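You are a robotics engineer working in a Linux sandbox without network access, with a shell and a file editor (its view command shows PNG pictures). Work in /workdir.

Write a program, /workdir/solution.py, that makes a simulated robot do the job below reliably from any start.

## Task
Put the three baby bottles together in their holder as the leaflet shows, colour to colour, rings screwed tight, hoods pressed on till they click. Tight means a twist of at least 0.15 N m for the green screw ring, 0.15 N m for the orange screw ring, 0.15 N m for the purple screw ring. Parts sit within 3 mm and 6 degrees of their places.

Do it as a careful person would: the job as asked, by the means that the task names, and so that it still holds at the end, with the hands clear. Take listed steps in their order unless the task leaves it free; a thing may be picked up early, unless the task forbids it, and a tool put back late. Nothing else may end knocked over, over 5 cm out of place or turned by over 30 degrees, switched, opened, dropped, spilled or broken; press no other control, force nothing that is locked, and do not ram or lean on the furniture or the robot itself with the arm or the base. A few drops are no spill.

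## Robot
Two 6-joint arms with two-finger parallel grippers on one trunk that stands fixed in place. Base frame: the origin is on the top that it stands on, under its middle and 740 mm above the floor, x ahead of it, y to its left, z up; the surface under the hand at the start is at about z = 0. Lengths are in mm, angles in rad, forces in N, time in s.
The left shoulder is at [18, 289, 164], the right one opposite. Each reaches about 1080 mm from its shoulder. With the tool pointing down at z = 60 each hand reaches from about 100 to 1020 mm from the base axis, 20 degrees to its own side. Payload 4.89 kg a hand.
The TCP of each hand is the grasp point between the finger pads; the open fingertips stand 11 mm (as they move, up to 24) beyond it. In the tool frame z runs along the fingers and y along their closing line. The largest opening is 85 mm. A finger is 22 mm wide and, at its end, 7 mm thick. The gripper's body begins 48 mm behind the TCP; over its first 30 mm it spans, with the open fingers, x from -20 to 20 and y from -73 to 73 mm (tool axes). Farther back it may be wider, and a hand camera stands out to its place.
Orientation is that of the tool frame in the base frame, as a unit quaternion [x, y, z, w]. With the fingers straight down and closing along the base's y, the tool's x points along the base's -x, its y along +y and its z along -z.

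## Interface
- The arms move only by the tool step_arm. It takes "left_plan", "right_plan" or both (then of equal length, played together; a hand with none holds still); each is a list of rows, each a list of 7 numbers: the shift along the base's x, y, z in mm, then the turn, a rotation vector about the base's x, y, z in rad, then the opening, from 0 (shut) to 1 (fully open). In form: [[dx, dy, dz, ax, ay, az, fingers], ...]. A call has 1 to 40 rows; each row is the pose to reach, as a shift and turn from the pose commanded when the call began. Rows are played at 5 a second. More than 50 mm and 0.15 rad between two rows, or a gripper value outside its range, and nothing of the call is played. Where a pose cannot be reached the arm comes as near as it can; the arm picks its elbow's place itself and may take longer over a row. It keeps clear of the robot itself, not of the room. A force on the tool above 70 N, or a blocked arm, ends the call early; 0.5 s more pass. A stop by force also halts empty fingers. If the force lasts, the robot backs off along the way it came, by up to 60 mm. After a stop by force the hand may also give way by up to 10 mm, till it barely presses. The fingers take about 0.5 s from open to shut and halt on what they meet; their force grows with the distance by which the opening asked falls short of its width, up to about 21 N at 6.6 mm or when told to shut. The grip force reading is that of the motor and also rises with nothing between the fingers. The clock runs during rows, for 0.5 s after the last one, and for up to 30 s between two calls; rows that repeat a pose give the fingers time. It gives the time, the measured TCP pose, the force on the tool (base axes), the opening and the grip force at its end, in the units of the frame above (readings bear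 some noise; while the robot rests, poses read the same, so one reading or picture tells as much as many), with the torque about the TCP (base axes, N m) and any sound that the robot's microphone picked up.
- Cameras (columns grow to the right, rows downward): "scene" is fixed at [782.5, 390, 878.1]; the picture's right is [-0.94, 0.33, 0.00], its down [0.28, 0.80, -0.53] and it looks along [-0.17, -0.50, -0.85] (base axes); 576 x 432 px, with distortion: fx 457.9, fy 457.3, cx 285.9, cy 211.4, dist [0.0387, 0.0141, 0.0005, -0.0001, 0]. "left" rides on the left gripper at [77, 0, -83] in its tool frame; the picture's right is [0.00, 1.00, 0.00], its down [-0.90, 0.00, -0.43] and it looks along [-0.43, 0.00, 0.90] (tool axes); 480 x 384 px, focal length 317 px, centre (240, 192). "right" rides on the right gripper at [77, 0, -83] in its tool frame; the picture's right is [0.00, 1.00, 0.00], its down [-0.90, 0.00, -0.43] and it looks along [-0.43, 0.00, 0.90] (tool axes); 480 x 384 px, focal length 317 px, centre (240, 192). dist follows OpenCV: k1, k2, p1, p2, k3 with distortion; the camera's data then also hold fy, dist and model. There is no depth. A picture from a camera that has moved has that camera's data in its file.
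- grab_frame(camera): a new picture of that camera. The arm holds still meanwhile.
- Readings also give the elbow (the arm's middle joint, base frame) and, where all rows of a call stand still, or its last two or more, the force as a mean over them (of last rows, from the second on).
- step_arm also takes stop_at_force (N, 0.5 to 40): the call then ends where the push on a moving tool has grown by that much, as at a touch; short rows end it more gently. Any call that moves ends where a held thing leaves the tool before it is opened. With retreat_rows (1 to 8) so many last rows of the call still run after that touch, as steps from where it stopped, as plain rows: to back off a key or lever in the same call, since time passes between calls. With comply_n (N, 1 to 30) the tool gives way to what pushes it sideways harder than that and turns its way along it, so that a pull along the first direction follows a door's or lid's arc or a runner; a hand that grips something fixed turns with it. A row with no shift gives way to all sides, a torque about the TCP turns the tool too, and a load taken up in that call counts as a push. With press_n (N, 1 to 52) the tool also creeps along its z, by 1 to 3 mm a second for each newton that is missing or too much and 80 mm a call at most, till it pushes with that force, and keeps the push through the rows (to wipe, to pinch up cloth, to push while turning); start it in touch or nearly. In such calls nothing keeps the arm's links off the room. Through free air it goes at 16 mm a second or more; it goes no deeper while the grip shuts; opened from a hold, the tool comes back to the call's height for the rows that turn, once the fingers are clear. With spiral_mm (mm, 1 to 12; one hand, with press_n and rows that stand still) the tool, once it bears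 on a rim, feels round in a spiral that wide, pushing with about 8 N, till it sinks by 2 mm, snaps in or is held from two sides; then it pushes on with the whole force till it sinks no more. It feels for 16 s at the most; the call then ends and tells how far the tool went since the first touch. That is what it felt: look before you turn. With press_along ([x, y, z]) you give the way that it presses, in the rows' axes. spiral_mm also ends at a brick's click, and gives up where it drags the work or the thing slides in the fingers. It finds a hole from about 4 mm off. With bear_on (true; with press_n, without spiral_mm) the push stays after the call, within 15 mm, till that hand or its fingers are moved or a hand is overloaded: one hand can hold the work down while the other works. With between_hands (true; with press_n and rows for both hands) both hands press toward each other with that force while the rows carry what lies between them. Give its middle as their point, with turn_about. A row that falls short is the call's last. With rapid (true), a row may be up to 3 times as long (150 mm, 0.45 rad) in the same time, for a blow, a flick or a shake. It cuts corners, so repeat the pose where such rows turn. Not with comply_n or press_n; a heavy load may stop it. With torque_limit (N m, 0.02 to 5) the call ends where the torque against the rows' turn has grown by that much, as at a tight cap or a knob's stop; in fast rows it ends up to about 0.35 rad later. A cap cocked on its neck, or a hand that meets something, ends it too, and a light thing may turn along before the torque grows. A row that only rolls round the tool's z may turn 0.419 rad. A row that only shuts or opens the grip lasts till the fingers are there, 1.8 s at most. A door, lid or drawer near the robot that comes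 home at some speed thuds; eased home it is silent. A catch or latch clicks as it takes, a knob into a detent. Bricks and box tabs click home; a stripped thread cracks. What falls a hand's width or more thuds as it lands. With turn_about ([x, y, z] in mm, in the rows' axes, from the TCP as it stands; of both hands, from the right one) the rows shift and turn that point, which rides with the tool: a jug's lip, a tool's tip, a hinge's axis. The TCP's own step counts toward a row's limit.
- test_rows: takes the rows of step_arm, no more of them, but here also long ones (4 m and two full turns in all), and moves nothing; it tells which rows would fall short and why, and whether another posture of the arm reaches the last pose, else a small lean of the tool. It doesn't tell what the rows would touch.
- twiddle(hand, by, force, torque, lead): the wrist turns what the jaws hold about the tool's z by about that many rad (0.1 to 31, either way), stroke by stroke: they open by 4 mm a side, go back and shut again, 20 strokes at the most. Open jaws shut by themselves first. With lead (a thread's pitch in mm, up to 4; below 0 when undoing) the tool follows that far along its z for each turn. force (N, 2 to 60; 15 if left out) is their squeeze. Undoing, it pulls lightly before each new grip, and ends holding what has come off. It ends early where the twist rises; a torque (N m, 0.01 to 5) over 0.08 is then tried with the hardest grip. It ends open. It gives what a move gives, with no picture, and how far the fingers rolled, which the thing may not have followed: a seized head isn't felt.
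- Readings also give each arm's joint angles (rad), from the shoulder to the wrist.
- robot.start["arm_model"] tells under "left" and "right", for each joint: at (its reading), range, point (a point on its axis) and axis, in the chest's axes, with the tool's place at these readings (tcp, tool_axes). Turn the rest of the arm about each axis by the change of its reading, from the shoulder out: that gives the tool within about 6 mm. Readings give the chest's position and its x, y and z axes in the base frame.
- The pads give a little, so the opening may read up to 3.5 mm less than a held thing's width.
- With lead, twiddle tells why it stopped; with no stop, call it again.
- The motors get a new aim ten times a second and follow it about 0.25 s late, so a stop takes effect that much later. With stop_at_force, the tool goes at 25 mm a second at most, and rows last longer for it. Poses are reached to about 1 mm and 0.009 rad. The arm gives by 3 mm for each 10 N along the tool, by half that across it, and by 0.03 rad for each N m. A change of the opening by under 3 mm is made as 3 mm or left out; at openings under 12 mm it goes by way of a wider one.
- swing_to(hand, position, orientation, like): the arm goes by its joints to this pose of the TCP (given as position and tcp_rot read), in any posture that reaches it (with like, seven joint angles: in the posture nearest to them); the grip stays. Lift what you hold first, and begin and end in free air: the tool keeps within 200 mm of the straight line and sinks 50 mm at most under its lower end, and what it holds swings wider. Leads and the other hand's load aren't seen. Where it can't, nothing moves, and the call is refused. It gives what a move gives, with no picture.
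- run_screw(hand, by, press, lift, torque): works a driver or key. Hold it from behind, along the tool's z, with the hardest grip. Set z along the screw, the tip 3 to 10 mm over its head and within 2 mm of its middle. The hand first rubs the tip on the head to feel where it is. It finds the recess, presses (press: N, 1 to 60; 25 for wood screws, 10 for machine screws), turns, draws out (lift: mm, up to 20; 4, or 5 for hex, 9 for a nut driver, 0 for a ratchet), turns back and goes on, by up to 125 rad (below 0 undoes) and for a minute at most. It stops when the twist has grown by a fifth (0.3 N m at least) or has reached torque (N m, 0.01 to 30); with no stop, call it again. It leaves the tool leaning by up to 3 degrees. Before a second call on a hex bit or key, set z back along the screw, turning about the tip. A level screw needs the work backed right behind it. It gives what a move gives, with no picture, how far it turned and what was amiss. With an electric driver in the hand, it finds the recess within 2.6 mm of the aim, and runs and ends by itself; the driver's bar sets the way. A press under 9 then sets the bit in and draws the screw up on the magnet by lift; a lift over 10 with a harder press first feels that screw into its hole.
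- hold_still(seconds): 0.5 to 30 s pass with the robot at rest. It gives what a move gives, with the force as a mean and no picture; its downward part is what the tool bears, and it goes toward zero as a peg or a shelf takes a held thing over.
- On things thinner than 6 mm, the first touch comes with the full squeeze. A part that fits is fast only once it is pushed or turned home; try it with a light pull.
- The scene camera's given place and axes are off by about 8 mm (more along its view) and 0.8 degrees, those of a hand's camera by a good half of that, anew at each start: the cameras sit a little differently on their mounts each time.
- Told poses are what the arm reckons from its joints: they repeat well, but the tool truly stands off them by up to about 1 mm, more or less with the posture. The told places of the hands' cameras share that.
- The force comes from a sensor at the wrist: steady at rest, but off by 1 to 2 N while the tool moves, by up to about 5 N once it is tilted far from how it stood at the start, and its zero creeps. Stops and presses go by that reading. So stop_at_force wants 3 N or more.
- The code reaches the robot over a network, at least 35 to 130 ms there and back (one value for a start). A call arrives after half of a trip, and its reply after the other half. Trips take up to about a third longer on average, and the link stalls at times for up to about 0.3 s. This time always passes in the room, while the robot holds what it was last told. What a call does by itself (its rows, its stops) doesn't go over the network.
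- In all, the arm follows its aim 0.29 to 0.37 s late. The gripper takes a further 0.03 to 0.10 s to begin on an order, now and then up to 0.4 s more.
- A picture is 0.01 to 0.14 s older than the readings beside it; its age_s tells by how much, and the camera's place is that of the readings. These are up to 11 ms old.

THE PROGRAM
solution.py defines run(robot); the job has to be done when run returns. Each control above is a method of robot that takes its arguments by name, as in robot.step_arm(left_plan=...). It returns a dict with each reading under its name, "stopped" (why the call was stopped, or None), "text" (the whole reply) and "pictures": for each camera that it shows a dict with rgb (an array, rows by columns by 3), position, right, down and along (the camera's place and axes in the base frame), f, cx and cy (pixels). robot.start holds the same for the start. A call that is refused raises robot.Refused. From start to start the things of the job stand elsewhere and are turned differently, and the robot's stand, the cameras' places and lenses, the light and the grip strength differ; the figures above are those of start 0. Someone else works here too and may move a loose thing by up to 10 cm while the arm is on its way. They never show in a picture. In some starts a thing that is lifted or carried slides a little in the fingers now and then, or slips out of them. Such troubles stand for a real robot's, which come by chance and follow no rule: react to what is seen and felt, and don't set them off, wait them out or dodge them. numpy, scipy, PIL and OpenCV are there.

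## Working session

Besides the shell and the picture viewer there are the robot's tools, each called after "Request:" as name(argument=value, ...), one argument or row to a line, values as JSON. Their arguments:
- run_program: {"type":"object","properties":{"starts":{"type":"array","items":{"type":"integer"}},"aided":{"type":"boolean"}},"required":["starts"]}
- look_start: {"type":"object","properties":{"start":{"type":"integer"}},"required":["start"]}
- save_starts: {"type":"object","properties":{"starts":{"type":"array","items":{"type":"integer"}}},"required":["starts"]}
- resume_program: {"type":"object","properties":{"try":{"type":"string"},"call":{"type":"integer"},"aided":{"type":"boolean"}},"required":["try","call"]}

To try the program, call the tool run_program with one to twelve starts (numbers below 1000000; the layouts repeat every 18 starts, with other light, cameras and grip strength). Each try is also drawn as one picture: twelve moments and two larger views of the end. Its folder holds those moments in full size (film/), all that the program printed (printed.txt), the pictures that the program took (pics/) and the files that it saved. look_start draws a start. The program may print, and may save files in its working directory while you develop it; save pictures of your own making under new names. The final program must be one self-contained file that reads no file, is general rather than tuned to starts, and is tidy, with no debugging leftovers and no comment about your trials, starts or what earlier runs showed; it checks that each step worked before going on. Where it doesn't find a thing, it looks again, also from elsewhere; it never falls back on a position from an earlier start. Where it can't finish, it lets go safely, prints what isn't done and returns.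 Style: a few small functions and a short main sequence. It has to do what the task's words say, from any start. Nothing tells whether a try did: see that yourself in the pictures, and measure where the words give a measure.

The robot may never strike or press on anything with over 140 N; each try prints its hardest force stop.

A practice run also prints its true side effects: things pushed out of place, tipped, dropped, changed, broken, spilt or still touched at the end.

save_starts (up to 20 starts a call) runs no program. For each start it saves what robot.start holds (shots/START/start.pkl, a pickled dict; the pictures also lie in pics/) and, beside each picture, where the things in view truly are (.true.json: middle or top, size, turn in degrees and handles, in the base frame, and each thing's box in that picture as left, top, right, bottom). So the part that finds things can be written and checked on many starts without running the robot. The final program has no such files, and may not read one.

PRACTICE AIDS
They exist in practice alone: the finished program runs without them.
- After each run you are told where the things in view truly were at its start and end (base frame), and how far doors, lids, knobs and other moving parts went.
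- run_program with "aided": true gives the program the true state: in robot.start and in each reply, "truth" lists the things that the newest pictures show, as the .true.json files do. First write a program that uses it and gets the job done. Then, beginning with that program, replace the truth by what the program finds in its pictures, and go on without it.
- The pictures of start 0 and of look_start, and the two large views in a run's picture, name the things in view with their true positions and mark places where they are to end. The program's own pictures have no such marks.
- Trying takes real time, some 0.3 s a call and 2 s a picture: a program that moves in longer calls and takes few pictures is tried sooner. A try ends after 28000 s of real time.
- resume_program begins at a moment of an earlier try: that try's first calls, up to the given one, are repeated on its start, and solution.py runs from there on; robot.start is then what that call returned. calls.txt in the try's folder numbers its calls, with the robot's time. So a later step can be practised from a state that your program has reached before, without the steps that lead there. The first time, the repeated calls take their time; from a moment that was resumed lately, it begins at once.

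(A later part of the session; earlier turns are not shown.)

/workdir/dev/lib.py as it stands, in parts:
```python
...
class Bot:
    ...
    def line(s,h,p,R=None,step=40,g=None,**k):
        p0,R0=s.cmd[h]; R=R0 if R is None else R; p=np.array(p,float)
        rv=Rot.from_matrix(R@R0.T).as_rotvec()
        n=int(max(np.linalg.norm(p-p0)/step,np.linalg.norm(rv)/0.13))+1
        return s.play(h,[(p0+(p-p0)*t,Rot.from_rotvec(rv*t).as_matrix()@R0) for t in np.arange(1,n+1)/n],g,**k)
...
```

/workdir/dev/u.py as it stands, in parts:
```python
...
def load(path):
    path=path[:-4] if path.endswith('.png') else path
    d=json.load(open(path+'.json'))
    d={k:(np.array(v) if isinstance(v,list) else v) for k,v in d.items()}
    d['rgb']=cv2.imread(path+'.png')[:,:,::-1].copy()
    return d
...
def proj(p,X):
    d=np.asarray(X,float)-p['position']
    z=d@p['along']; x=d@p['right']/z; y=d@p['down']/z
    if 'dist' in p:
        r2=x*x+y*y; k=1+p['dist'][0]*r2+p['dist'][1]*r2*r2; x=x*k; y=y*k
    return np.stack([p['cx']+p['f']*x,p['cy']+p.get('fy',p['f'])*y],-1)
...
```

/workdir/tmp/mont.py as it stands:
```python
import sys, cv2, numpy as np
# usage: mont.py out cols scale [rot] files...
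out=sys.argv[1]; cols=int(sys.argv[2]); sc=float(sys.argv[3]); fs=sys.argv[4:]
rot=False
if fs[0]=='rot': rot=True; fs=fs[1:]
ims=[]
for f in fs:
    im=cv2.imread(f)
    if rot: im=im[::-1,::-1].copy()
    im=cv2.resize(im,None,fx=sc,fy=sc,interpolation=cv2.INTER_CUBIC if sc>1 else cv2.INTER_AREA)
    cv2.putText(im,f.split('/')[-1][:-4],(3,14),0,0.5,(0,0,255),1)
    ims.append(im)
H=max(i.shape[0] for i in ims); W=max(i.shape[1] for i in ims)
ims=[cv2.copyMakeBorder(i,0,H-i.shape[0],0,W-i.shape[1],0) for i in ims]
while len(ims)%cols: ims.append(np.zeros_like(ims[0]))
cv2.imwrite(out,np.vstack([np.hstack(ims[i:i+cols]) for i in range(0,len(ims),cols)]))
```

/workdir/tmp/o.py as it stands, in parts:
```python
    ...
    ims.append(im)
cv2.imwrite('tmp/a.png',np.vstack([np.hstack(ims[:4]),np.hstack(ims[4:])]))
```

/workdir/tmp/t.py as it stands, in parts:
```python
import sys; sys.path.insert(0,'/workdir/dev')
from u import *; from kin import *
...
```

Request:
run_program(
  starts=[1],
  aided=true,
)

```text
start 1: the program ran to its end; ended at 234 s after 132 calls; force stops 0; side effects: none; picture: runs/005_start1/film.png
truly, at the start (base frame, mm): bottle holder middle [499.0, -111.0, 19.0], turned -110.0 degrees; green banded bottle middle [651.0, 253.0, 55.0], turned -178.0 degrees; vent tube middle [670.0, 91.0, 11.0], turned 51.0 degrees; rubber teat middle [669.0, -328.0, 22.0], turned -155.0 degrees; orange banded bottle middle [665.0, -255.0, 55.0], turned 90.0 degrees; vent tube middle [613.0, 137.0, 11.0], turned 141.0 degrees; rubber teat middle [588.0, -328.0, 22.0], turned -167.0 degrees; purple banded bottle middle [666.0, -409.0, 55.0], turned -67.0 degrees; vent tube middle [573.0, 243.0, 11.0], turned -129.0 degrees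; rubber teat middle [462.0, 106.0, 22.0], turned 16.0 degrees; green screw ring middle [540.0, 110.0, 11.0], turned -180.0 degrees; green bottle hood middle [495.0, 230.0, 23.0], turned 90.0 degrees; orange screw ring middle [540.0, 170.0, 11.0], turned 90.0 degrees; orange bottle hood middle [475.0, 170.0, 23.0], turned 90.0 degrees; purple screw ring middle [381.0, 117.0, 11.0], turned 121.0 degrees; purple bottle hood middle [435.0, 230.0, 23.0], turned 0.0 degrees
truly, at the end (base frame, mm): bottle holder middle [511.0, -110.0, 19.0], turned -104.0 degrees; green banded bottle middle [651.0, 253.0, 55.0], turned -178.0 degrees; vent tube middle [670.0, 91.0, 11.0], turned 51.0 degrees; rubber teat middle [669.0, -328.0, 22.0], turned -155.0 degrees; orange banded bottle middle [665.0, -255.0, 55.0], turned 90.0 degrees; vent tube middle [612.0, 139.0, 11.0], turned 144.0 degrees; rubber teat middle [587.0, -328.0, 22.0], turned -169.0 degrees; purple banded bottle middle [665.0, -409.0, 55.0], turned -67.0 degrees; vent tube middle [573.0, 243.0, 11.0], turned -129.0 degrees; rubber teat middle [462.0, 106.0, 22.0], turned 16.0 degrees; green screw ring middle [540.0, 110.0, 11.0], turned -180.0 degrees; green bottle hood middle [495.0, 230.0, 23.0], turned 90.0 degrees; orange screw ring middle [540.0, 170.0, 11.0], turned 90.0 degrees; orange bottle hood middle [475.0, 170.0, 23.0], turned 90.0 degrees; purple screw ring middle [380.0, 117.0, 11.0], turned 120.0 degrees; purple bottle hood middle [435.0, 230.0, 23.0], turned 0.0 degrees
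', 'stops so far: 1']
purple screw left t 138.5 [599.9, -60.2, 340.3] [0.706, 0.708, 0.001, 0.0] F [0.0, 0.0, 0.3] M [-0.02, 0.01, 0.0] gap 48.8 42.3 ['the right upper arm leant on something, up to 18 N', 'hardest press of base, trunk or arm so far: 57 N', 'stops so far: 1']
grip left t 152.4 [380.5, 116.7, 28.4] [-0.001, 1.0, 0.001, -0.002] F [0.8, -0.1, 0.7] M [0.0, 0.11, -0.01] gap 70.8 0.0 ['hardest press of base, trunk or arm so far: 57 N', 'stops so far: 1']
grip left t 163.6 [434.3, 229.5, 52.4] [-0.001, 1.0, 0.001, -0.001] F [0.6, -0.1, 1.4] M [0.01, 0.09, -0.01] gap 39.5 39.9 ['hardest press of base, trunk or arm so far: 57 N', 'stops so far: 1']
purple bottle hood left t 173.5 [599.6, -60.2, 339.8] [0.705, 0.709, 0.003, 0.0] F [0.3, -0.1, 0.1] M [0.01, 0.07, -0.01] gap 39.5 39.9 ['hardest press of base, trunk or arm so far: 57 N', 'stops so far: 1']
purple bottle hood left t 175.1 [599.6, -60.2, 339.8] [0.705, 0.709, 0.003, 0.0] F [0.1, -0.4, 0.4] M [0.05, 0.02, -0.02] gap 39.5 40.2 ['hardest press of base, trunk or arm so far: 57 N', 'stops so far: 1']
purple bottle hood left t 177.2 [599.5, -60.2, 340.1] [0.705, 0.709, 0.003, 0.0] F [0.4, -0.7, 0.3] M [0.09, 0.07, -0.02] gap 39.5 40.4 ['the right upper arm leant on something, up to 22 N', 'hardest press of base, trunk or arm so far: 57 N', 'stops so far: 1']
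grip left t 191.2 [434.6, 229.5, 52.5] [0.0, 1.0, 0.002, 0.0] F [1.5, -0.2, 0.0] M [0.02, 0.22, -0.01] gap 70.5 0.0 ['hardest press of base, trunk or arm so far: 57 N', 'stops so far: 1']
grip left t 202.0 [612.8, 136.9, 27.4] [0.708, -0.707, 0.0, 0.003] F [1.3, -0.3, 0.3] M [0.04, 0.19, -0.01] gap 9.2 43.0 ['hardest press of base, trunk or arm so far: 57 N', 'stops so far: 1']
vent left t 211.9 [599.3, -60.1, 340.4] [-0.002, 1.0, 0.002, -0.002] F [0.9, 0.2, 0.5] M [-0.03, 0.16, -0.03] gap 9.2 42.3 ['hardest press of base, trunk or arm so far: 57 N', 'stops so far: 1']
vent left t 213.4 [599.1, -60.7, 340.1] [-0.002, 1.0, 0.002, -0.002] F [1.0, -0.1, 0.5] M [0.0, 0.16, -0.02] gap 9.2 43.1 ['hardest press of base, trunk or arm so far: 57 N', 'stops so far: 1']
vent left t 215.6 [599.2, -60.6, 340.3] [-0.002, 1.0, 0.002, -0.002] F [1.0, -0.1, 0.5] M [0.0, 0.17, -0.02] gap 9.2 42.2 ['hardest press of base, trunk or arm so far: 57 N', 'stops so far: 1']
grip left t 229.5 [612.5, 136.8, 27.1] [-0.706, 0.708, 0.0, -0.004] F [0.6, 0.5, 0.7] M [-0.09, 0.09, -0.01] gap 30.5 0.0 ['hardest press of base, trunk or arm so far: 57 N', 'stops so far: 1']
```

```bash
cd /workdir; cut -c1-330 runs/005_start1/printed.txt | head -30; F=($(ls runs/005_start1/pics/*.png | grep -v 000_)); python3 tmp/mont.py tmp/b.png 5 0.8 ${F[@]:8}; echo ${F[@]} | sed 's/runs.005_start1.pics.//g'
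```

```text
grip right t 47.4 [666.0, -408.8, 119.8] [-0.706, 0.708, -0.001, -0.003] F [0.1, -0.6, 0.6] M [0.1, 0.01, -0.01] gap 37.5 42.8 []
purple banded right t 57.1 [600.0, -60.0, 339.8] [-0.706, 0.708, -0.001, -0.003] F [0.4, 0.3, 0.1] M [-0.02, 0.06, 0.0] gap 37.5 42.9 []
purple banded right t 58.6 [600.0, -59.7, 339.8] [-0.707, 0.708, -0.001, -0.003] F [0.5, 0.4, -0.2] M [-0.03, 0.07, 0.0] gap 37.5 42.7 []
purple banded right t 60.8 [600.0, -59.9, 339.9] [-0.706, 0.708, -0.001, -0.002] F [0.5, 0.4, -0.1] M [-0.02, 0.08, 0.0] gap 37.5 42.8 []
grip right t 74.5 [666.2, -409.2, 120.3] [-0.706, 0.708, 0.001, -0.001] F [-0.3, 0.5, 0.1] M [-0.06, -0.02, 0.0] gap 60.5 0.1 []
grip right t 85.1 [588.1, -327.9, 55.8] [0.0, 1.0, 0.001, -0.001] F [-0.4, 0.0, 0.7] M [0.02, -0.06, 0.03] gap 7.2 42.8 []
teat right t 95.4 [599.9, -59.6, 339.7] [0.707, -0.707, -0.003, 0.002] F [-0.3, -0.4, -0.3] M [0.09, -0.08, -0.01] gap 7.2 42.5 []
teat right t 96.9 [599.8, -59.6, 339.7] [0.707, -0.707, -0.003, 0.002] F [-0.1, -0.4, 0.0] M [0.09, -0.03, -0.02] gap 7.2 42.6 []
teat right t 99.3 [599.7, -60.2, 339.7] [0.707, -0.707, -0.003, 0.002] F [-0.2, -0.5, -0.2] M [0.09, -0.05, -0.03] gap 7.2 42.9 []
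grip right t 113.8 [587.4, -328.0, 56.2] [-0.002, 1.0, 0.0, -0.002] F [0.1, 0.0, 1.1] M [0.01, 0.03, 0.01] gap 30.0 0.0 []
grip left t 124.4 [381.3, 117.1, 28.4] [-0.002, 1.0, 0.001, 0.0] F [0.6, 0.3, 0.6] M [-0.05, 0.11, -0.01] gap 48.8 42.0 []
STOP right t 133.5 [632.8, -226.3, 321.3] [-0.158, 0.692, 0.687, -0.157] F [-0.5, 1.1, -1.5] M [0.29, 0.08, -0.04] gap 30.0 0.0 ['the right upper arm leant on something, up to 62 N', 'hardest press of base, trunk or arm so far: 57 N', 'stops so far: 1', 'stopped in row 16 (right hand): the arm was blocked; the commanded pose is 
purple screw left t 134.8 [600.0, -59.9, 340.2] [0.706, 0.708, 0.001, 0.0] F [0.3, 0.1, 0.2] M [-0.03, 0.05, 0.0] gap 48.8 42.9 ['hardest press of base, trunk or arm so far: 57 N', 'stops so far: 1']
purple screw left t 136.3 [599.9, -60.3, 340.2] [0.706, 0.708, 0.001, 0.0] F [-0.2, 0.1, 0.5] M [-0.02, -0.02, 0.0] gap 48.8 42.9 ['hardest press of base, trunk or arm so far: 57 N', 'stops so far: 1']
purple screw left t 138.5 [599.9, -60.2, 340.3] [0.706, 0.708, 0.001, 0.0] F [0.0, 0.0, 0.3] M [-0.02, 0.01, 0.0] gap 48.8 42.3 ['the right upper arm leant on something, up to 18 N', 'hardest press of base, trunk or arm so far: 57 N', 'stops so far: 1']
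grip left t 152.4 [380.5, 116.7, 28.4] [-0.001, 1.0, 0.001, -0.002] F [0.8, -0.1, 0.7] M [0.0, 0.11, -0.01] gap 70.8 0.0 ['hardest press of base, trunk or arm so far: 57 N', 'stops so far: 1']
grip left t 163.6 [434.3, 229.5, 52.4] [-0.001, 1.0, 0.001, -0.001] F [0.6, -0.1, 1.4] M [0.01, 0.09, -0.01] gap 39.5 39.9 ['hardest press of base, trunk or arm so far: 57 N', 'stops so far: 1']
purple bottle hood left t 173.5 [599.6, -60.2, 339.8] [0.705, 0.709, 0.003, 0.0] F [0.3, -0.1, 0.1] M [0.01, 0.07, -0.01] gap 39.5 39.9 ['hardest press of base, trunk or arm so far: 57 N', 'stops so far: 1']
purple bottle hood left t 175.1 [599.6, -60.2, 339.8] [0.705, 0.709, 0.003, 0.0] F [0.1, -0.4, 0.4] M [0.05, 0.02, -0.02] gap 39.5 40.2 ['hardest press of base, trunk or arm so far: 57 N', 'stops so far: 1']
purple bottle hood left t 177.2 [599.5, -60.2, 340.1] [0.705, 0.709, 0.003, 0.0] F [0.4, -0.7, 0.3] M [0.09, 0.07, -0.02] gap 39.5 40.4 ['the right upper arm leant on something, up to 22 N', 'hardest press of base, trunk or arm so far: 57 N', 'stops so far: 1']
grip left t 191.2 [434.6, 229.5, 52.5] [0.0, 1.0, 0.002, 0.0] F [1.5, -0.2, 0.0] M [0.02, 0.22, -0.01] gap 70.5 0.0 ['hardest press of base, trunk or arm so far: 57 N', 'stops so far: 1']
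grip left t 202.0 [612.8, 136.9, 27.4] [0.708, -0.707, 0.0, 0.003] F [1.3, -0.3, 0.3] M [0.04, 0.19, -0.01] gap 9.2 43.0 ['hardest press of base, trunk or arm so far: 57 N', 'stops so far: 1']
vent left t 211.9 [599.3, -60.1, 340.4] [-0.002, 1.0, 0.002, -0.002] F [0.9, 0.2, 0.5] M [-0.03, 0.16, -0.03] gap 9.2 42.3 ['hardest press of base, trunk or arm so far: 57 N', 'stops so far: 1']
vent left t 213.4 [599.1, -60.7, 340.1] [-0.002, 1.0, 0.002, -0.002] F [1.0, -0.1, 0.5] M [0.0, 0.16, -0.02] gap 9.2 43.1 ['hardest press of base, trunk or arm so far: 57 N', 'stops so far: 1']
vent left t 215.6 [599.2, -60.6, 340.3] [-0.002, 1.0, 0.002, -0.002] F [1.0, -0.1, 0.5] M [0.0, 0.17, -0.02] gap 9.2 42.2 ['hardest press of base, trunk or arm so far: 57 N', 'stops so far: 1']
grip left t 229.5 [612.5, 136.8, 27.1] [-0.706, 0.708, 0.0, -0.004] F [0.6, 0.5, 0.7] M [-0.09, 0.09, -0.01] gap 30.5 0.0 ['hardest press of base, trunk or arm so far: 57 N', 'stops so far: 1']
003_left.png 006_left.png 010_left.png 012_left.png 017_right.png 020_right.png 024_right.png 026_right.png 040_left.png 042_left.png 044_left.png 068_left.png 070_left.png 072_left.png 096_right.png 098_right.png 100_right.png 122_right.png 124_right.png 126_right.png 148_right.png 150_right.png 152_right.png
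```

View /workdir/tmp/b.png

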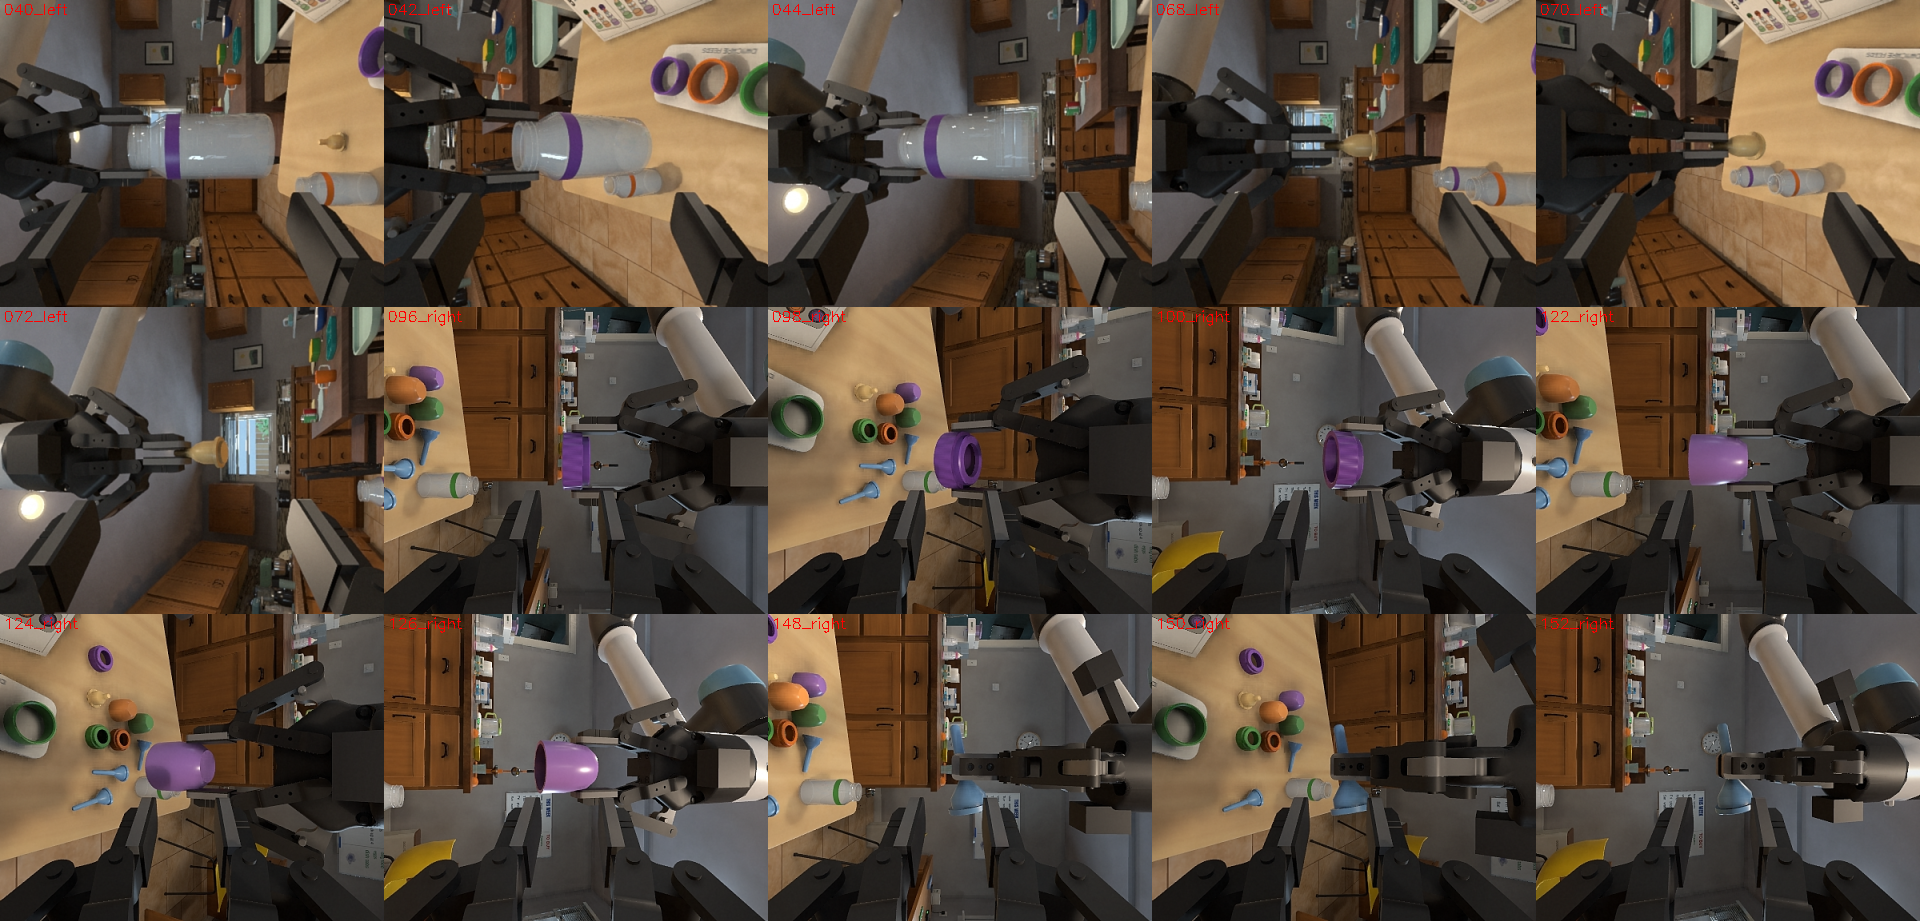

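View /workdir/runs/005_start1/film.png

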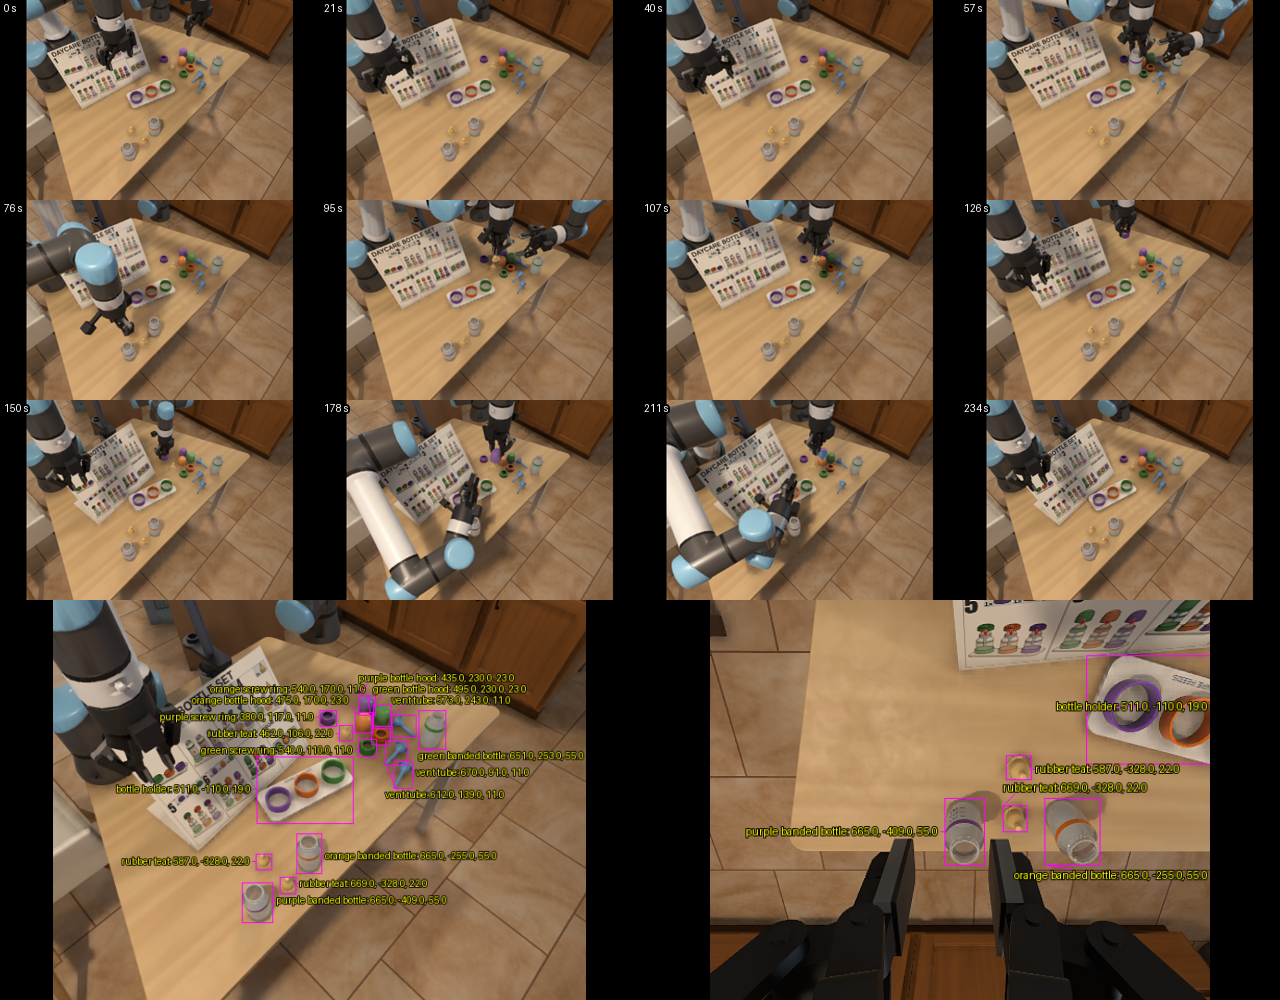

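```bash
cd /workdir; cat > tmp/side.py <<'E'
import sys; sys.path.insert(0,'/workdir/dev')
from u import *
def side(f,base,r,z0,z1,sc):
    p=load('runs/005_start1/pics/'+f)
    X,Zz=np.meshgrid(np.arange(-r,r,1/sc),np.arange(z1,z0,-1/sc))
    P=np.stack([base[0]+X,np.full_like(X,base[1]),base[2]+Zz],-1)
    uv=proj(p,P).astype(np.float32)
    im=cv2.remap(p['rgb'],uv[...,0],uv[...,1],cv2.INTER_CUBIC)[:,:,::-1]
    im=(255*(im/255.)**0.65).astype(np.uint8).copy()
    ov=im.copy()
    for x in range(-r//10*10,r,10): cv2.line(ov,(int((x+r)*sc),0),(int((x+r)*sc),5000),(0,255,255),1); cv2.putText(im,str(x),(int((x+r)*sc),12),0,.4,(0,0,255))
    for z in range(z0//10*10,z1,10): cv2.line(ov,(0,int((z1-z)*sc)),(5000,int((z1-z)*sc)),(0,255,255),1); cv2.putText(im,str(z),(0,int((z1-z)*sc)),0,.4,(0,0,255))
    return cv2.addWeighted(im,.75,ov,.25,0)
a=side('040_left',(600,-60,220),45,-10,130,7)
b=side('068_left',(600,-60,284),35,-10,60,7)
c=side('096_right',(600,-60,312),35,-10,60,7)
d=side('122_right',(600,-60,288),35,-10,60,7)
e=side('148_right',(600,-60,313),35,-10,60,7)
cv2.imwrite('tmp/a.png',np.hstack([a,np.vstack([b,c]),np.vstack([d,e])]))
a=side('096_right',(600,-60,340),100,-40,160,4)
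b=side('148_right',(600,-60,340),120,-40,160,4)
cv2.imwrite('tmp/b.png',np.hstack([a,b]))
E
python3 tmp/side.py
```

```text
(no output)
```

View /workdir/tmp/a.png

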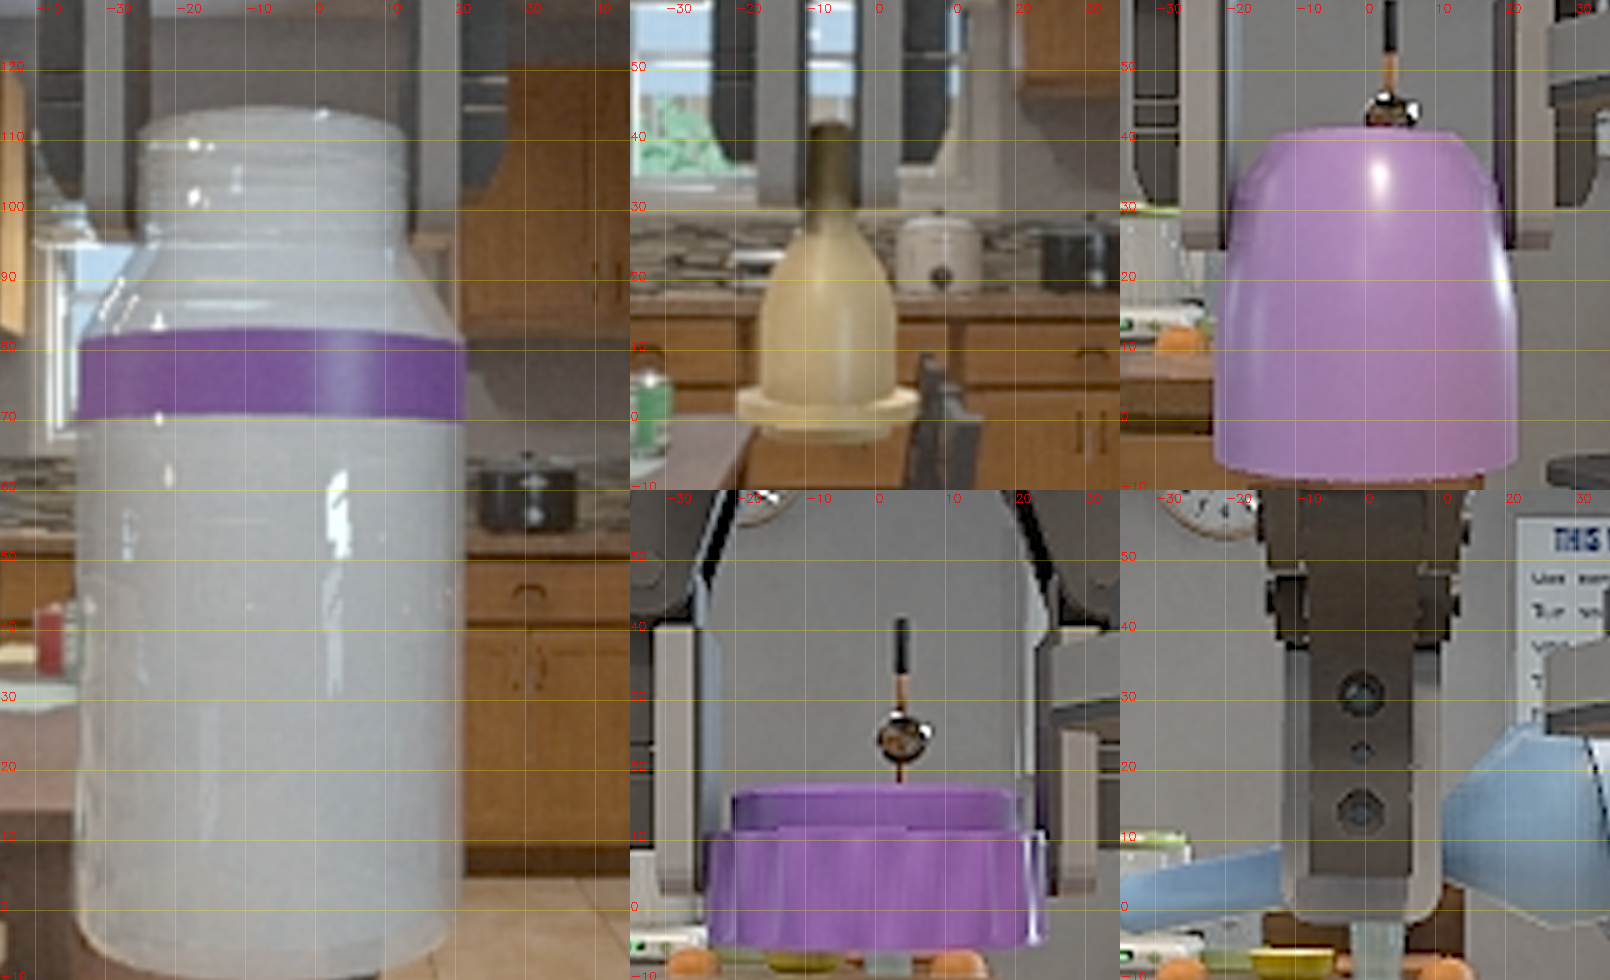

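View /workdir/tmp/b.png

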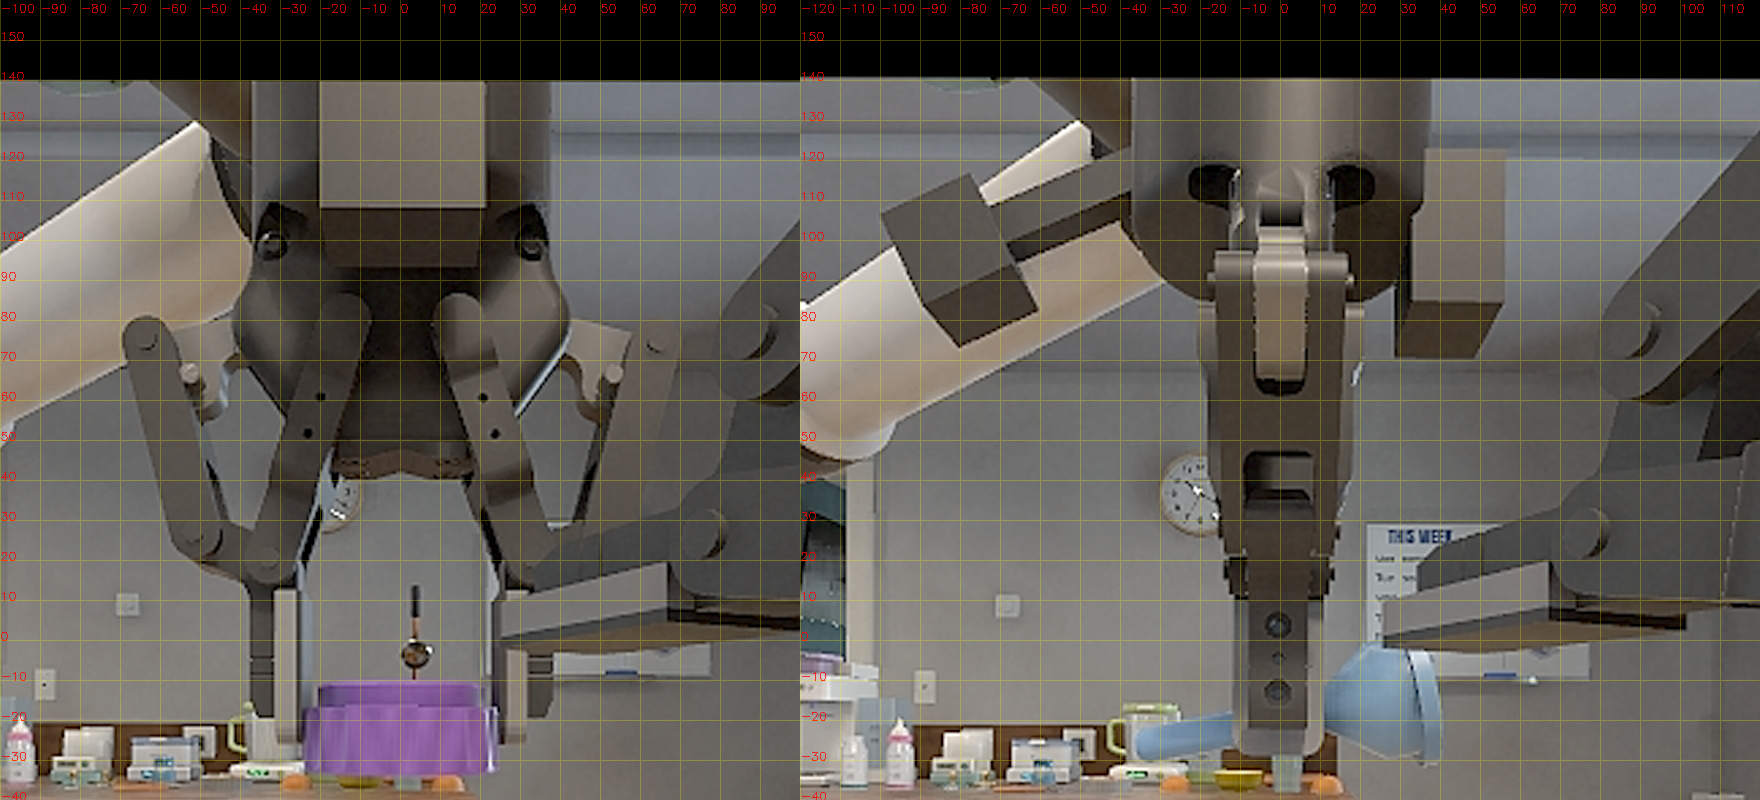

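```bash
cd /workdir; python3 - <<'E'
import sys; sys.path.insert(0,'/workdir/dev')
from u import *
ims=[]
for f,c,r in (('004_start1/pics/022_right',(233,95),110),('004_start1/pics/026_right',(235,185),75),('004_start1/pics/036_left',(260,195),140),('004_start1/pics/033_left',(222,160),105),('005_start1/pics/072_left',(260,180),50),('005_start1/pics/100_right',(250,190),55),('005_start1/pics/126_right',(230,190),55),('005_start1/pics/003_left',(240,192),190)):
    im=cv2.imread(f'runs/{f}.png'); im=cv2.copyMakeBorder(im,100,100,100,100,0)
    im=im[c[1]+100-r:c[1]+100+r,c[0]+100-r:c[0]+100+r]
    ims.append((255*(cv2.resize(im,(480,480),interpolation=cv2.INTER_CUBIC)/255.)**0.75).astype(np.uint8))
cv2.imwrite('tmp/a.png',np.vstack([np.hstack(ims[:4]),np.hstack(ims[4:])]))
E
```

```text
(no output)
```

View /workdir/tmp/a.png

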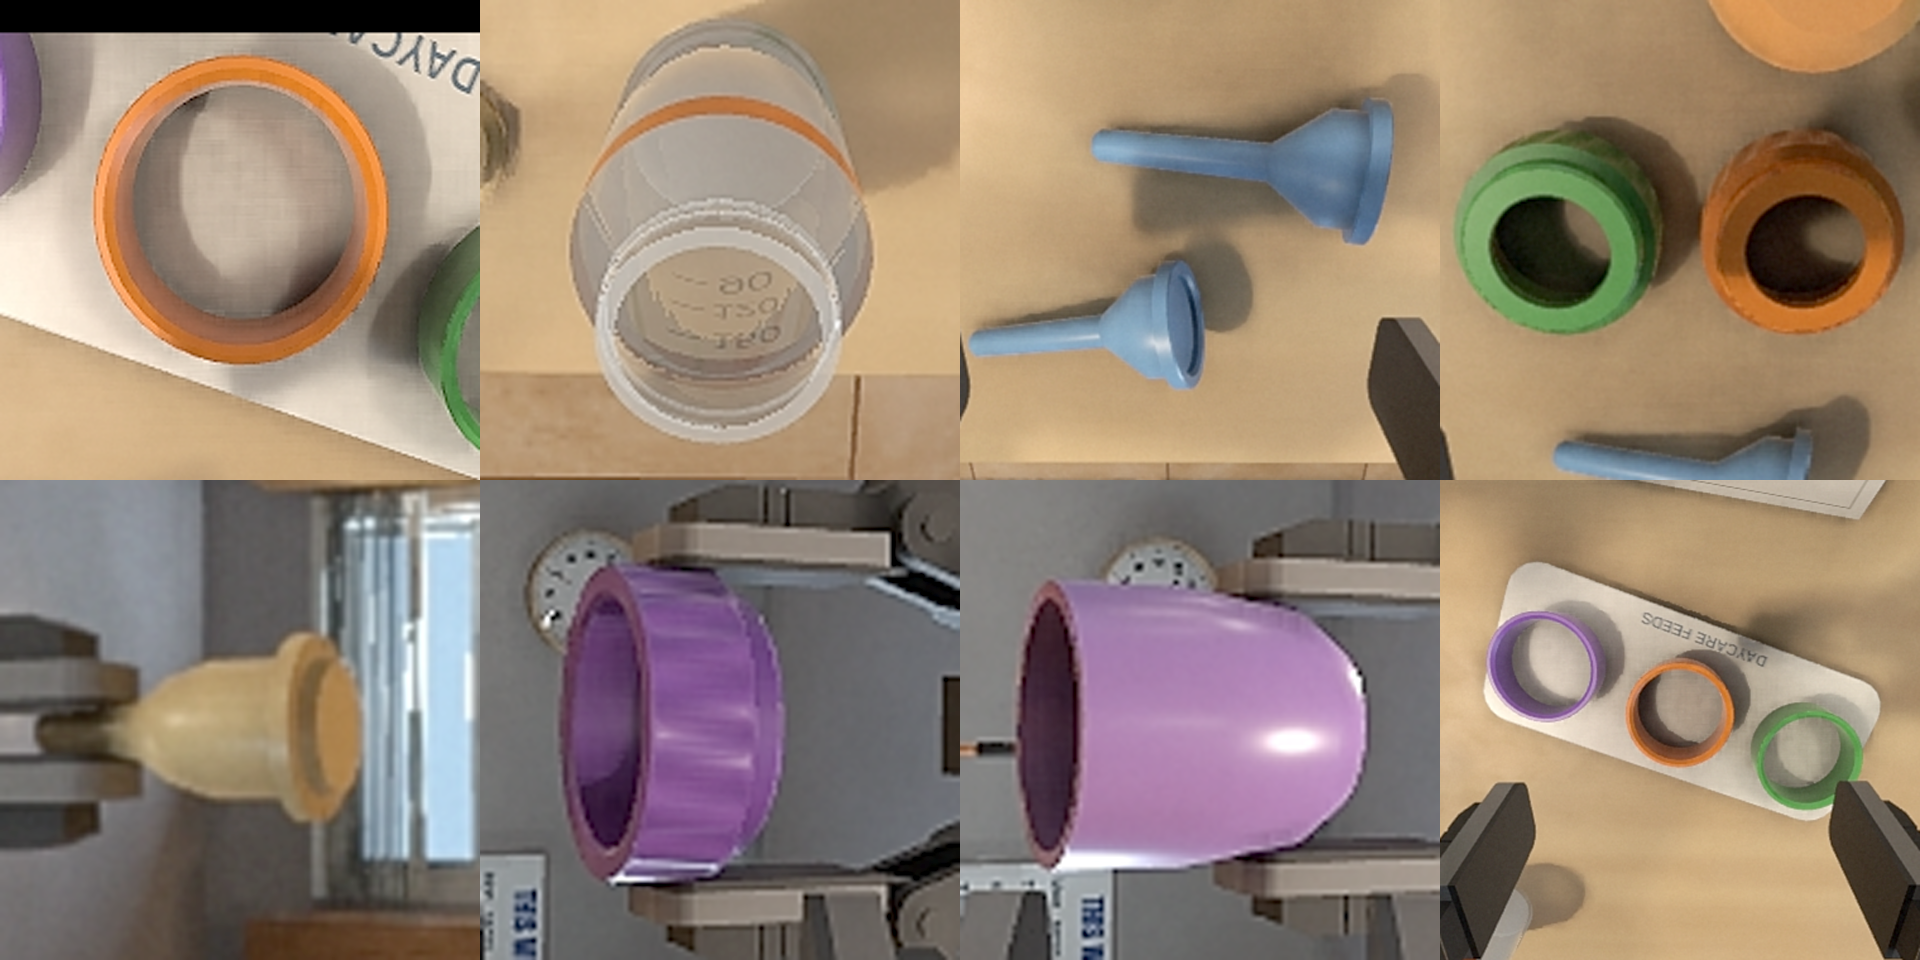

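```bash
cd /workdir; cat > dev/vis0.py <<'E'
import numpy as np, cv2
from scipy.spatial.transform import Rotation as Rot
from scipy.optimize import least_squares
def unit(v): return v/np.linalg.norm(v,axis=-1,keepdims=True)
class View:
    def __init__(s,pic,hand):
        s.hand=hand; s.rgb=pic['rgb']; s.C0=np.array(pic['position']); s.R0=np.column_stack([pic['right'],pic['down'],pic['along']])
        s.f=pic['f']; s.c=np.array([pic['cx'],pic['cy']]); s.mount(np.zeros(6))
        s.lab=cv2.GaussianBlur(cv2.cvtColor(s.rgb.astype(np.float32)/255,cv2.COLOR_RGB2Lab),(0,0),0.7)
        s.free=np.full(s.rgb.shape[:2],1,np.uint8)
        s.free[:3]=0;s.free[-3:]=0;s.free[:,:3]=0;s.free[:,-3:]=0
    def mount(s,m): s.C=s.C0+s.R0@m[:3]; s.R=s.R0@Rot.from_rotvec(m[3:6]/200).as_matrix(); s.k=1+(m[6]/200 if len(m)>6 else 0)
    def px(s,P):
        d=(P-s.C)@s.R; return s.c-0.5+s.k*s.f*d[...,:2]/d[...,2:]
def at(img,uv):
    m=uv.reshape(-1,uv.shape[-2],2).astype(np.float32)
    return cv2.remap(img,m,None,cv2.INTER_LINEAR).reshape(uv.shape[:-1]+img.shape[2:])
def raster(prof):
    m=np.zeros((600,200),np.uint8); cv2.fillPoly(m,[np.round(np.array(prof)*4*8).astype(np.int32)],1,shift=3)
    return cv2.erode(m,np.ones((5,5),np.uint8))
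def points(prof,idx,t,phi):
    prof=np.asarray(prof); rz=prof[idx]+(prof[np.minimum(idx+1,len(prof)-1)]-prof[idx])*t[:,None]
    return np.column_stack([rz[:,0]*np.cos(phi),rz[:,0]*np.sin(phi),rz[:,1]])
def blocked(ras,P,eye):
    Q=P[:,None]+unit(eye-P)[:,None]*np.arange(1,130,1.)[:,None]
    r=(np.hypot(Q[...,0],Q[...,1])*4+.5).astype(int); z=(Q[...,2]*4+.5).astype(int)
    return (ras[np.clip(z,0,599),np.clip(r,0,199)]*(z>=0)).any(1)
def contour(prof,creases,eye,step=2.0):
    prof=np.asarray(prof,float); d=np.diff(prof,axis=0); L=np.hypot(*d.T); n=np.column_stack([d[:,1],-d[:,0]])/L[:,None]
    rho,az=np.hypot(*eye[:2]),np.arctan2(eye[1],eye[0]); out=[]
    face=lambda k,i,phi: n[k,0]*(rho*np.cos(phi-az)-prof[i,0])+n[k,1]*(eye[2]-prof[i,1])>0
    for i in range(1,len(prof)-1):
        phi=np.linspace(0,2*np.pi,int(2*np.pi*prof[i,0]/step)+1,endpoint=False)
        a,b=face(i-1,i,phi),face(i,i,phi)
        keep=(a|b) if i in creases else (a!=b)
        out+= [(i,0,p,0) for p in phi[keep]]
    for i in range(len(d)):
        if abs(n[i,0])<1e-3: continue
        c=(prof[i,0]-n[i,1]*(eye[2]-prof[i,1])/n[i,0])/rho
        if abs(c)<1:
            m=int(L[i]/step)+1
            out+=[(i,(k+.5)/m,az+s*np.arccos(c),1) for k in range(m) for s in (1,-1)]
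    o=np.array(out); idx=o[:,0].astype(int); t=o[:,1]; phi=o[:,2]; gen=o[:,3]>0
    P=points(prof,idx,t,phi)
    T=np.where(gen[:,None],points(prof,idx,t+.01,phi)-P,points(prof,idx,t,phi+.01)-P)
    ok=~blocked(raster(prof),P,eye)
    return idx[ok],t[ok],phi[ok],P[ok],unit(T[ok]),gen[ok]
def edges(v,P,T,reach):
    uv=v.px(P); t=unit(v.px(P+0.1*T)-uv); n=np.column_stack([-t[:,1],t[:,0]])
    s=np.arange(-reach-1,reach+1.01,.5)
    g=uv[:,None]+n[:,None]*s[:,None]
    c=(at(v.lab,g)+at(v.lab,g+t[:,None])+at(v.lab,g-t[:,None]))/3
    m=np.linalg.norm(c[:,2:]-c[:,:-2],axis=-1); s=s[1:-1]
    pk=(m[:,1:-1]>=m[:,2:])&(m[:,1:-1]>m[:,:-2])
    k=np.argmax(pk*np.sqrt(m[:,1:-1])*np.exp(-(s[1:-1]/reach)**2),1)+1; i=np.arange(len(P))
    a,b,c=m[i,k-1],m[i,k],m[i,k+1]
    off=s[k]+0.25*(c-a)/np.maximum(2*b-a-c,1e-6)
    ok=pk[i,k-1]&(b>1.2)&(at(v.free,g).min(1)>0)
    return uv+n*off[:,None],n,ok*np.minimum(b/4,1)
def pose(p,axis=(0,0,1)):
    a=unit(np.array(axis,float)); x=unit(np.cross([0.01,1,0.02] if abs(a[1])<.9 else [1,0,0],a)); return np.array(p,float),np.column_stack([x,np.cross(a,x),a])
def joint_fit(build,x0,sig,reaches=(6,4,3,2,1.5,1.5),verbose=True):
    """build(x)-> list of (view, mount, prof, creases, p, R)"""
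    x=np.array(x0,float); x0=x.copy()
    for reach in reaches:
        obs=[]
        for v,m,prof,cr,p,R in build(x):
            v.mount(m); idx,t,phi,P,T,gen=contour(prof,cr,(v.C-p)@R)
            e,n,w=edges(v,P@R.T+p,T@R.T,reach); obs.append((idx,t,phi,e,n,w))
        def res(x):
            r=[]
            for (v,m,prof,cr,p,R),(idx,t,phi,e,n,w) in zip(build(x),obs):
                v.mount(m); r.append(w*((v.px(points(prof,idx,t,phi)@R.T+p)-e)*n).sum(1))
            return np.concatenate(r+[(x-x0)/sig*0.3])
        x=least_squares(res,x,loss='cauchy',f_scale=reach/4,max_nfev=8,diff_step=None).x
        r=res(x)[:-len(x)]; w=np.concatenate([o[5] for o in obs])
        if verbose: print(reach,'med',np.median(np.abs(r[w>.5])).round(3),(w>.5).mean().round(2))
    return x
def draw(items,sc=4):
    out=[]
    for v,m,prof,cr,p,R in items:
        v.mount(m); P=contour(prof,cr,(v.C-p)@R)[3]; uv=v.px(P@R.T+p)
        c=(uv.min(0)+uv.max(0))/2; r=(uv.max(0)-uv.min(0)).max()/2+8; sc=190/r
        A=np.array([[sc,0,190-c[0]*sc],[0,sc,190-c[1]*sc]])
        im=cv2.warpAffine(v.rgb[:,:,::-1],A,(380,380),flags=cv2.INTER_CUBIC)
        for q in (uv-c)*sc+190: cv2.circle(im,(int(round(q[0])),int(round(q[1]))),1,(0,0,255),-1)
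        out.append(im)
    while len(out)%5: out.append(out[0]*0)
    return np.vstack([np.hstack(out[i:i+5]) for i in range(0,len(out),5)])
E
cat > tmp/cal.py <<'E'
import sys; sys.path.insert(0,'/workdir/dev')
from u import *; from vis0 import *
np.set_printoptions(precision=2,suppress=True,linewidth=200)
def V(f):
    v=View(load('runs/'+f),f.split('_')[-1])
    for poly in ([(0,300),(40,275),(80,240),(125,240),(130,300),(60,384),(0,384)],):
        cv2.fillPoly(v.free,[np.array(poly)],0); cv2.fillPoly(v.free,[np.array([(470-a,b) for a,b in poly]+[(480,384),(480,280)])],0)
    return v
if __name__=='__main__':
    vs=[V('005_start1/pics/'+f) for f in '003_left 006_left 010_left 012_left 017_right 020_right 024_right 026_right'.split()]
    def build(x):
        M={'left':x[:7],'right':x[7:14]}; cx,cy,yaw,d,ro,ri,rc,zb,zc=x[14:]
        prof=[(0,zb-1),(ro,zb-1),(ro,zb),(ro,38),(rc,38),(ri,zc),(ri,zb),(0,zb)]
        a=np.radians(yaw); u=np.array([np.cos(a),np.sin(a),0])
        return [(v,M[v.hand],prof,(2,3,4,6),*pose(np.array([cx,cy,0])+k*d*u)) for v in vs for k in (-1,0,1)]
    x0=np.r_[np.zeros(14),499,-111,-110,80,32,28,29.5,10,35]
    sig=np.r_[np.tile([4,4,4,2,2,2,.5],2),3,3,3,5,3,3,3,5,3]
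    x=joint_fit(build,x0,sig,(12,9,6,4,3,2,1.5,1.5))
    print(x[:7],x[7:14],x[14:]); np.save('tmp/cal1.npy',x[:14])
    cv2.imwrite('tmp/a.png',draw(build(x)[::3][:5]+build(x)[1::3][3:]))
E
time python3 tmp/cal.py
```

```text
12 med 1.444 0.99
9 med 1.093 0.99
6 med 1.031 0.99
4 med 0.936 0.99
3 med 0.871 0.99
2 med 0.718 0.91
1.5 med 0.61 0.81
1.5 med 0.592 0.8
[ 4.67  1.51  4.05 -1.24 -4.08 -5.01 16.48] [ 4.42 -1.19 15.52  0.48 -1.05 -7.12  4.22] [ 501.71 -112.08 -108.36   77.14   27.65   27.8    27.57    4.21   37.43]
real	0m7.541s
user	0m12.474s
sys	0m0.155s
```

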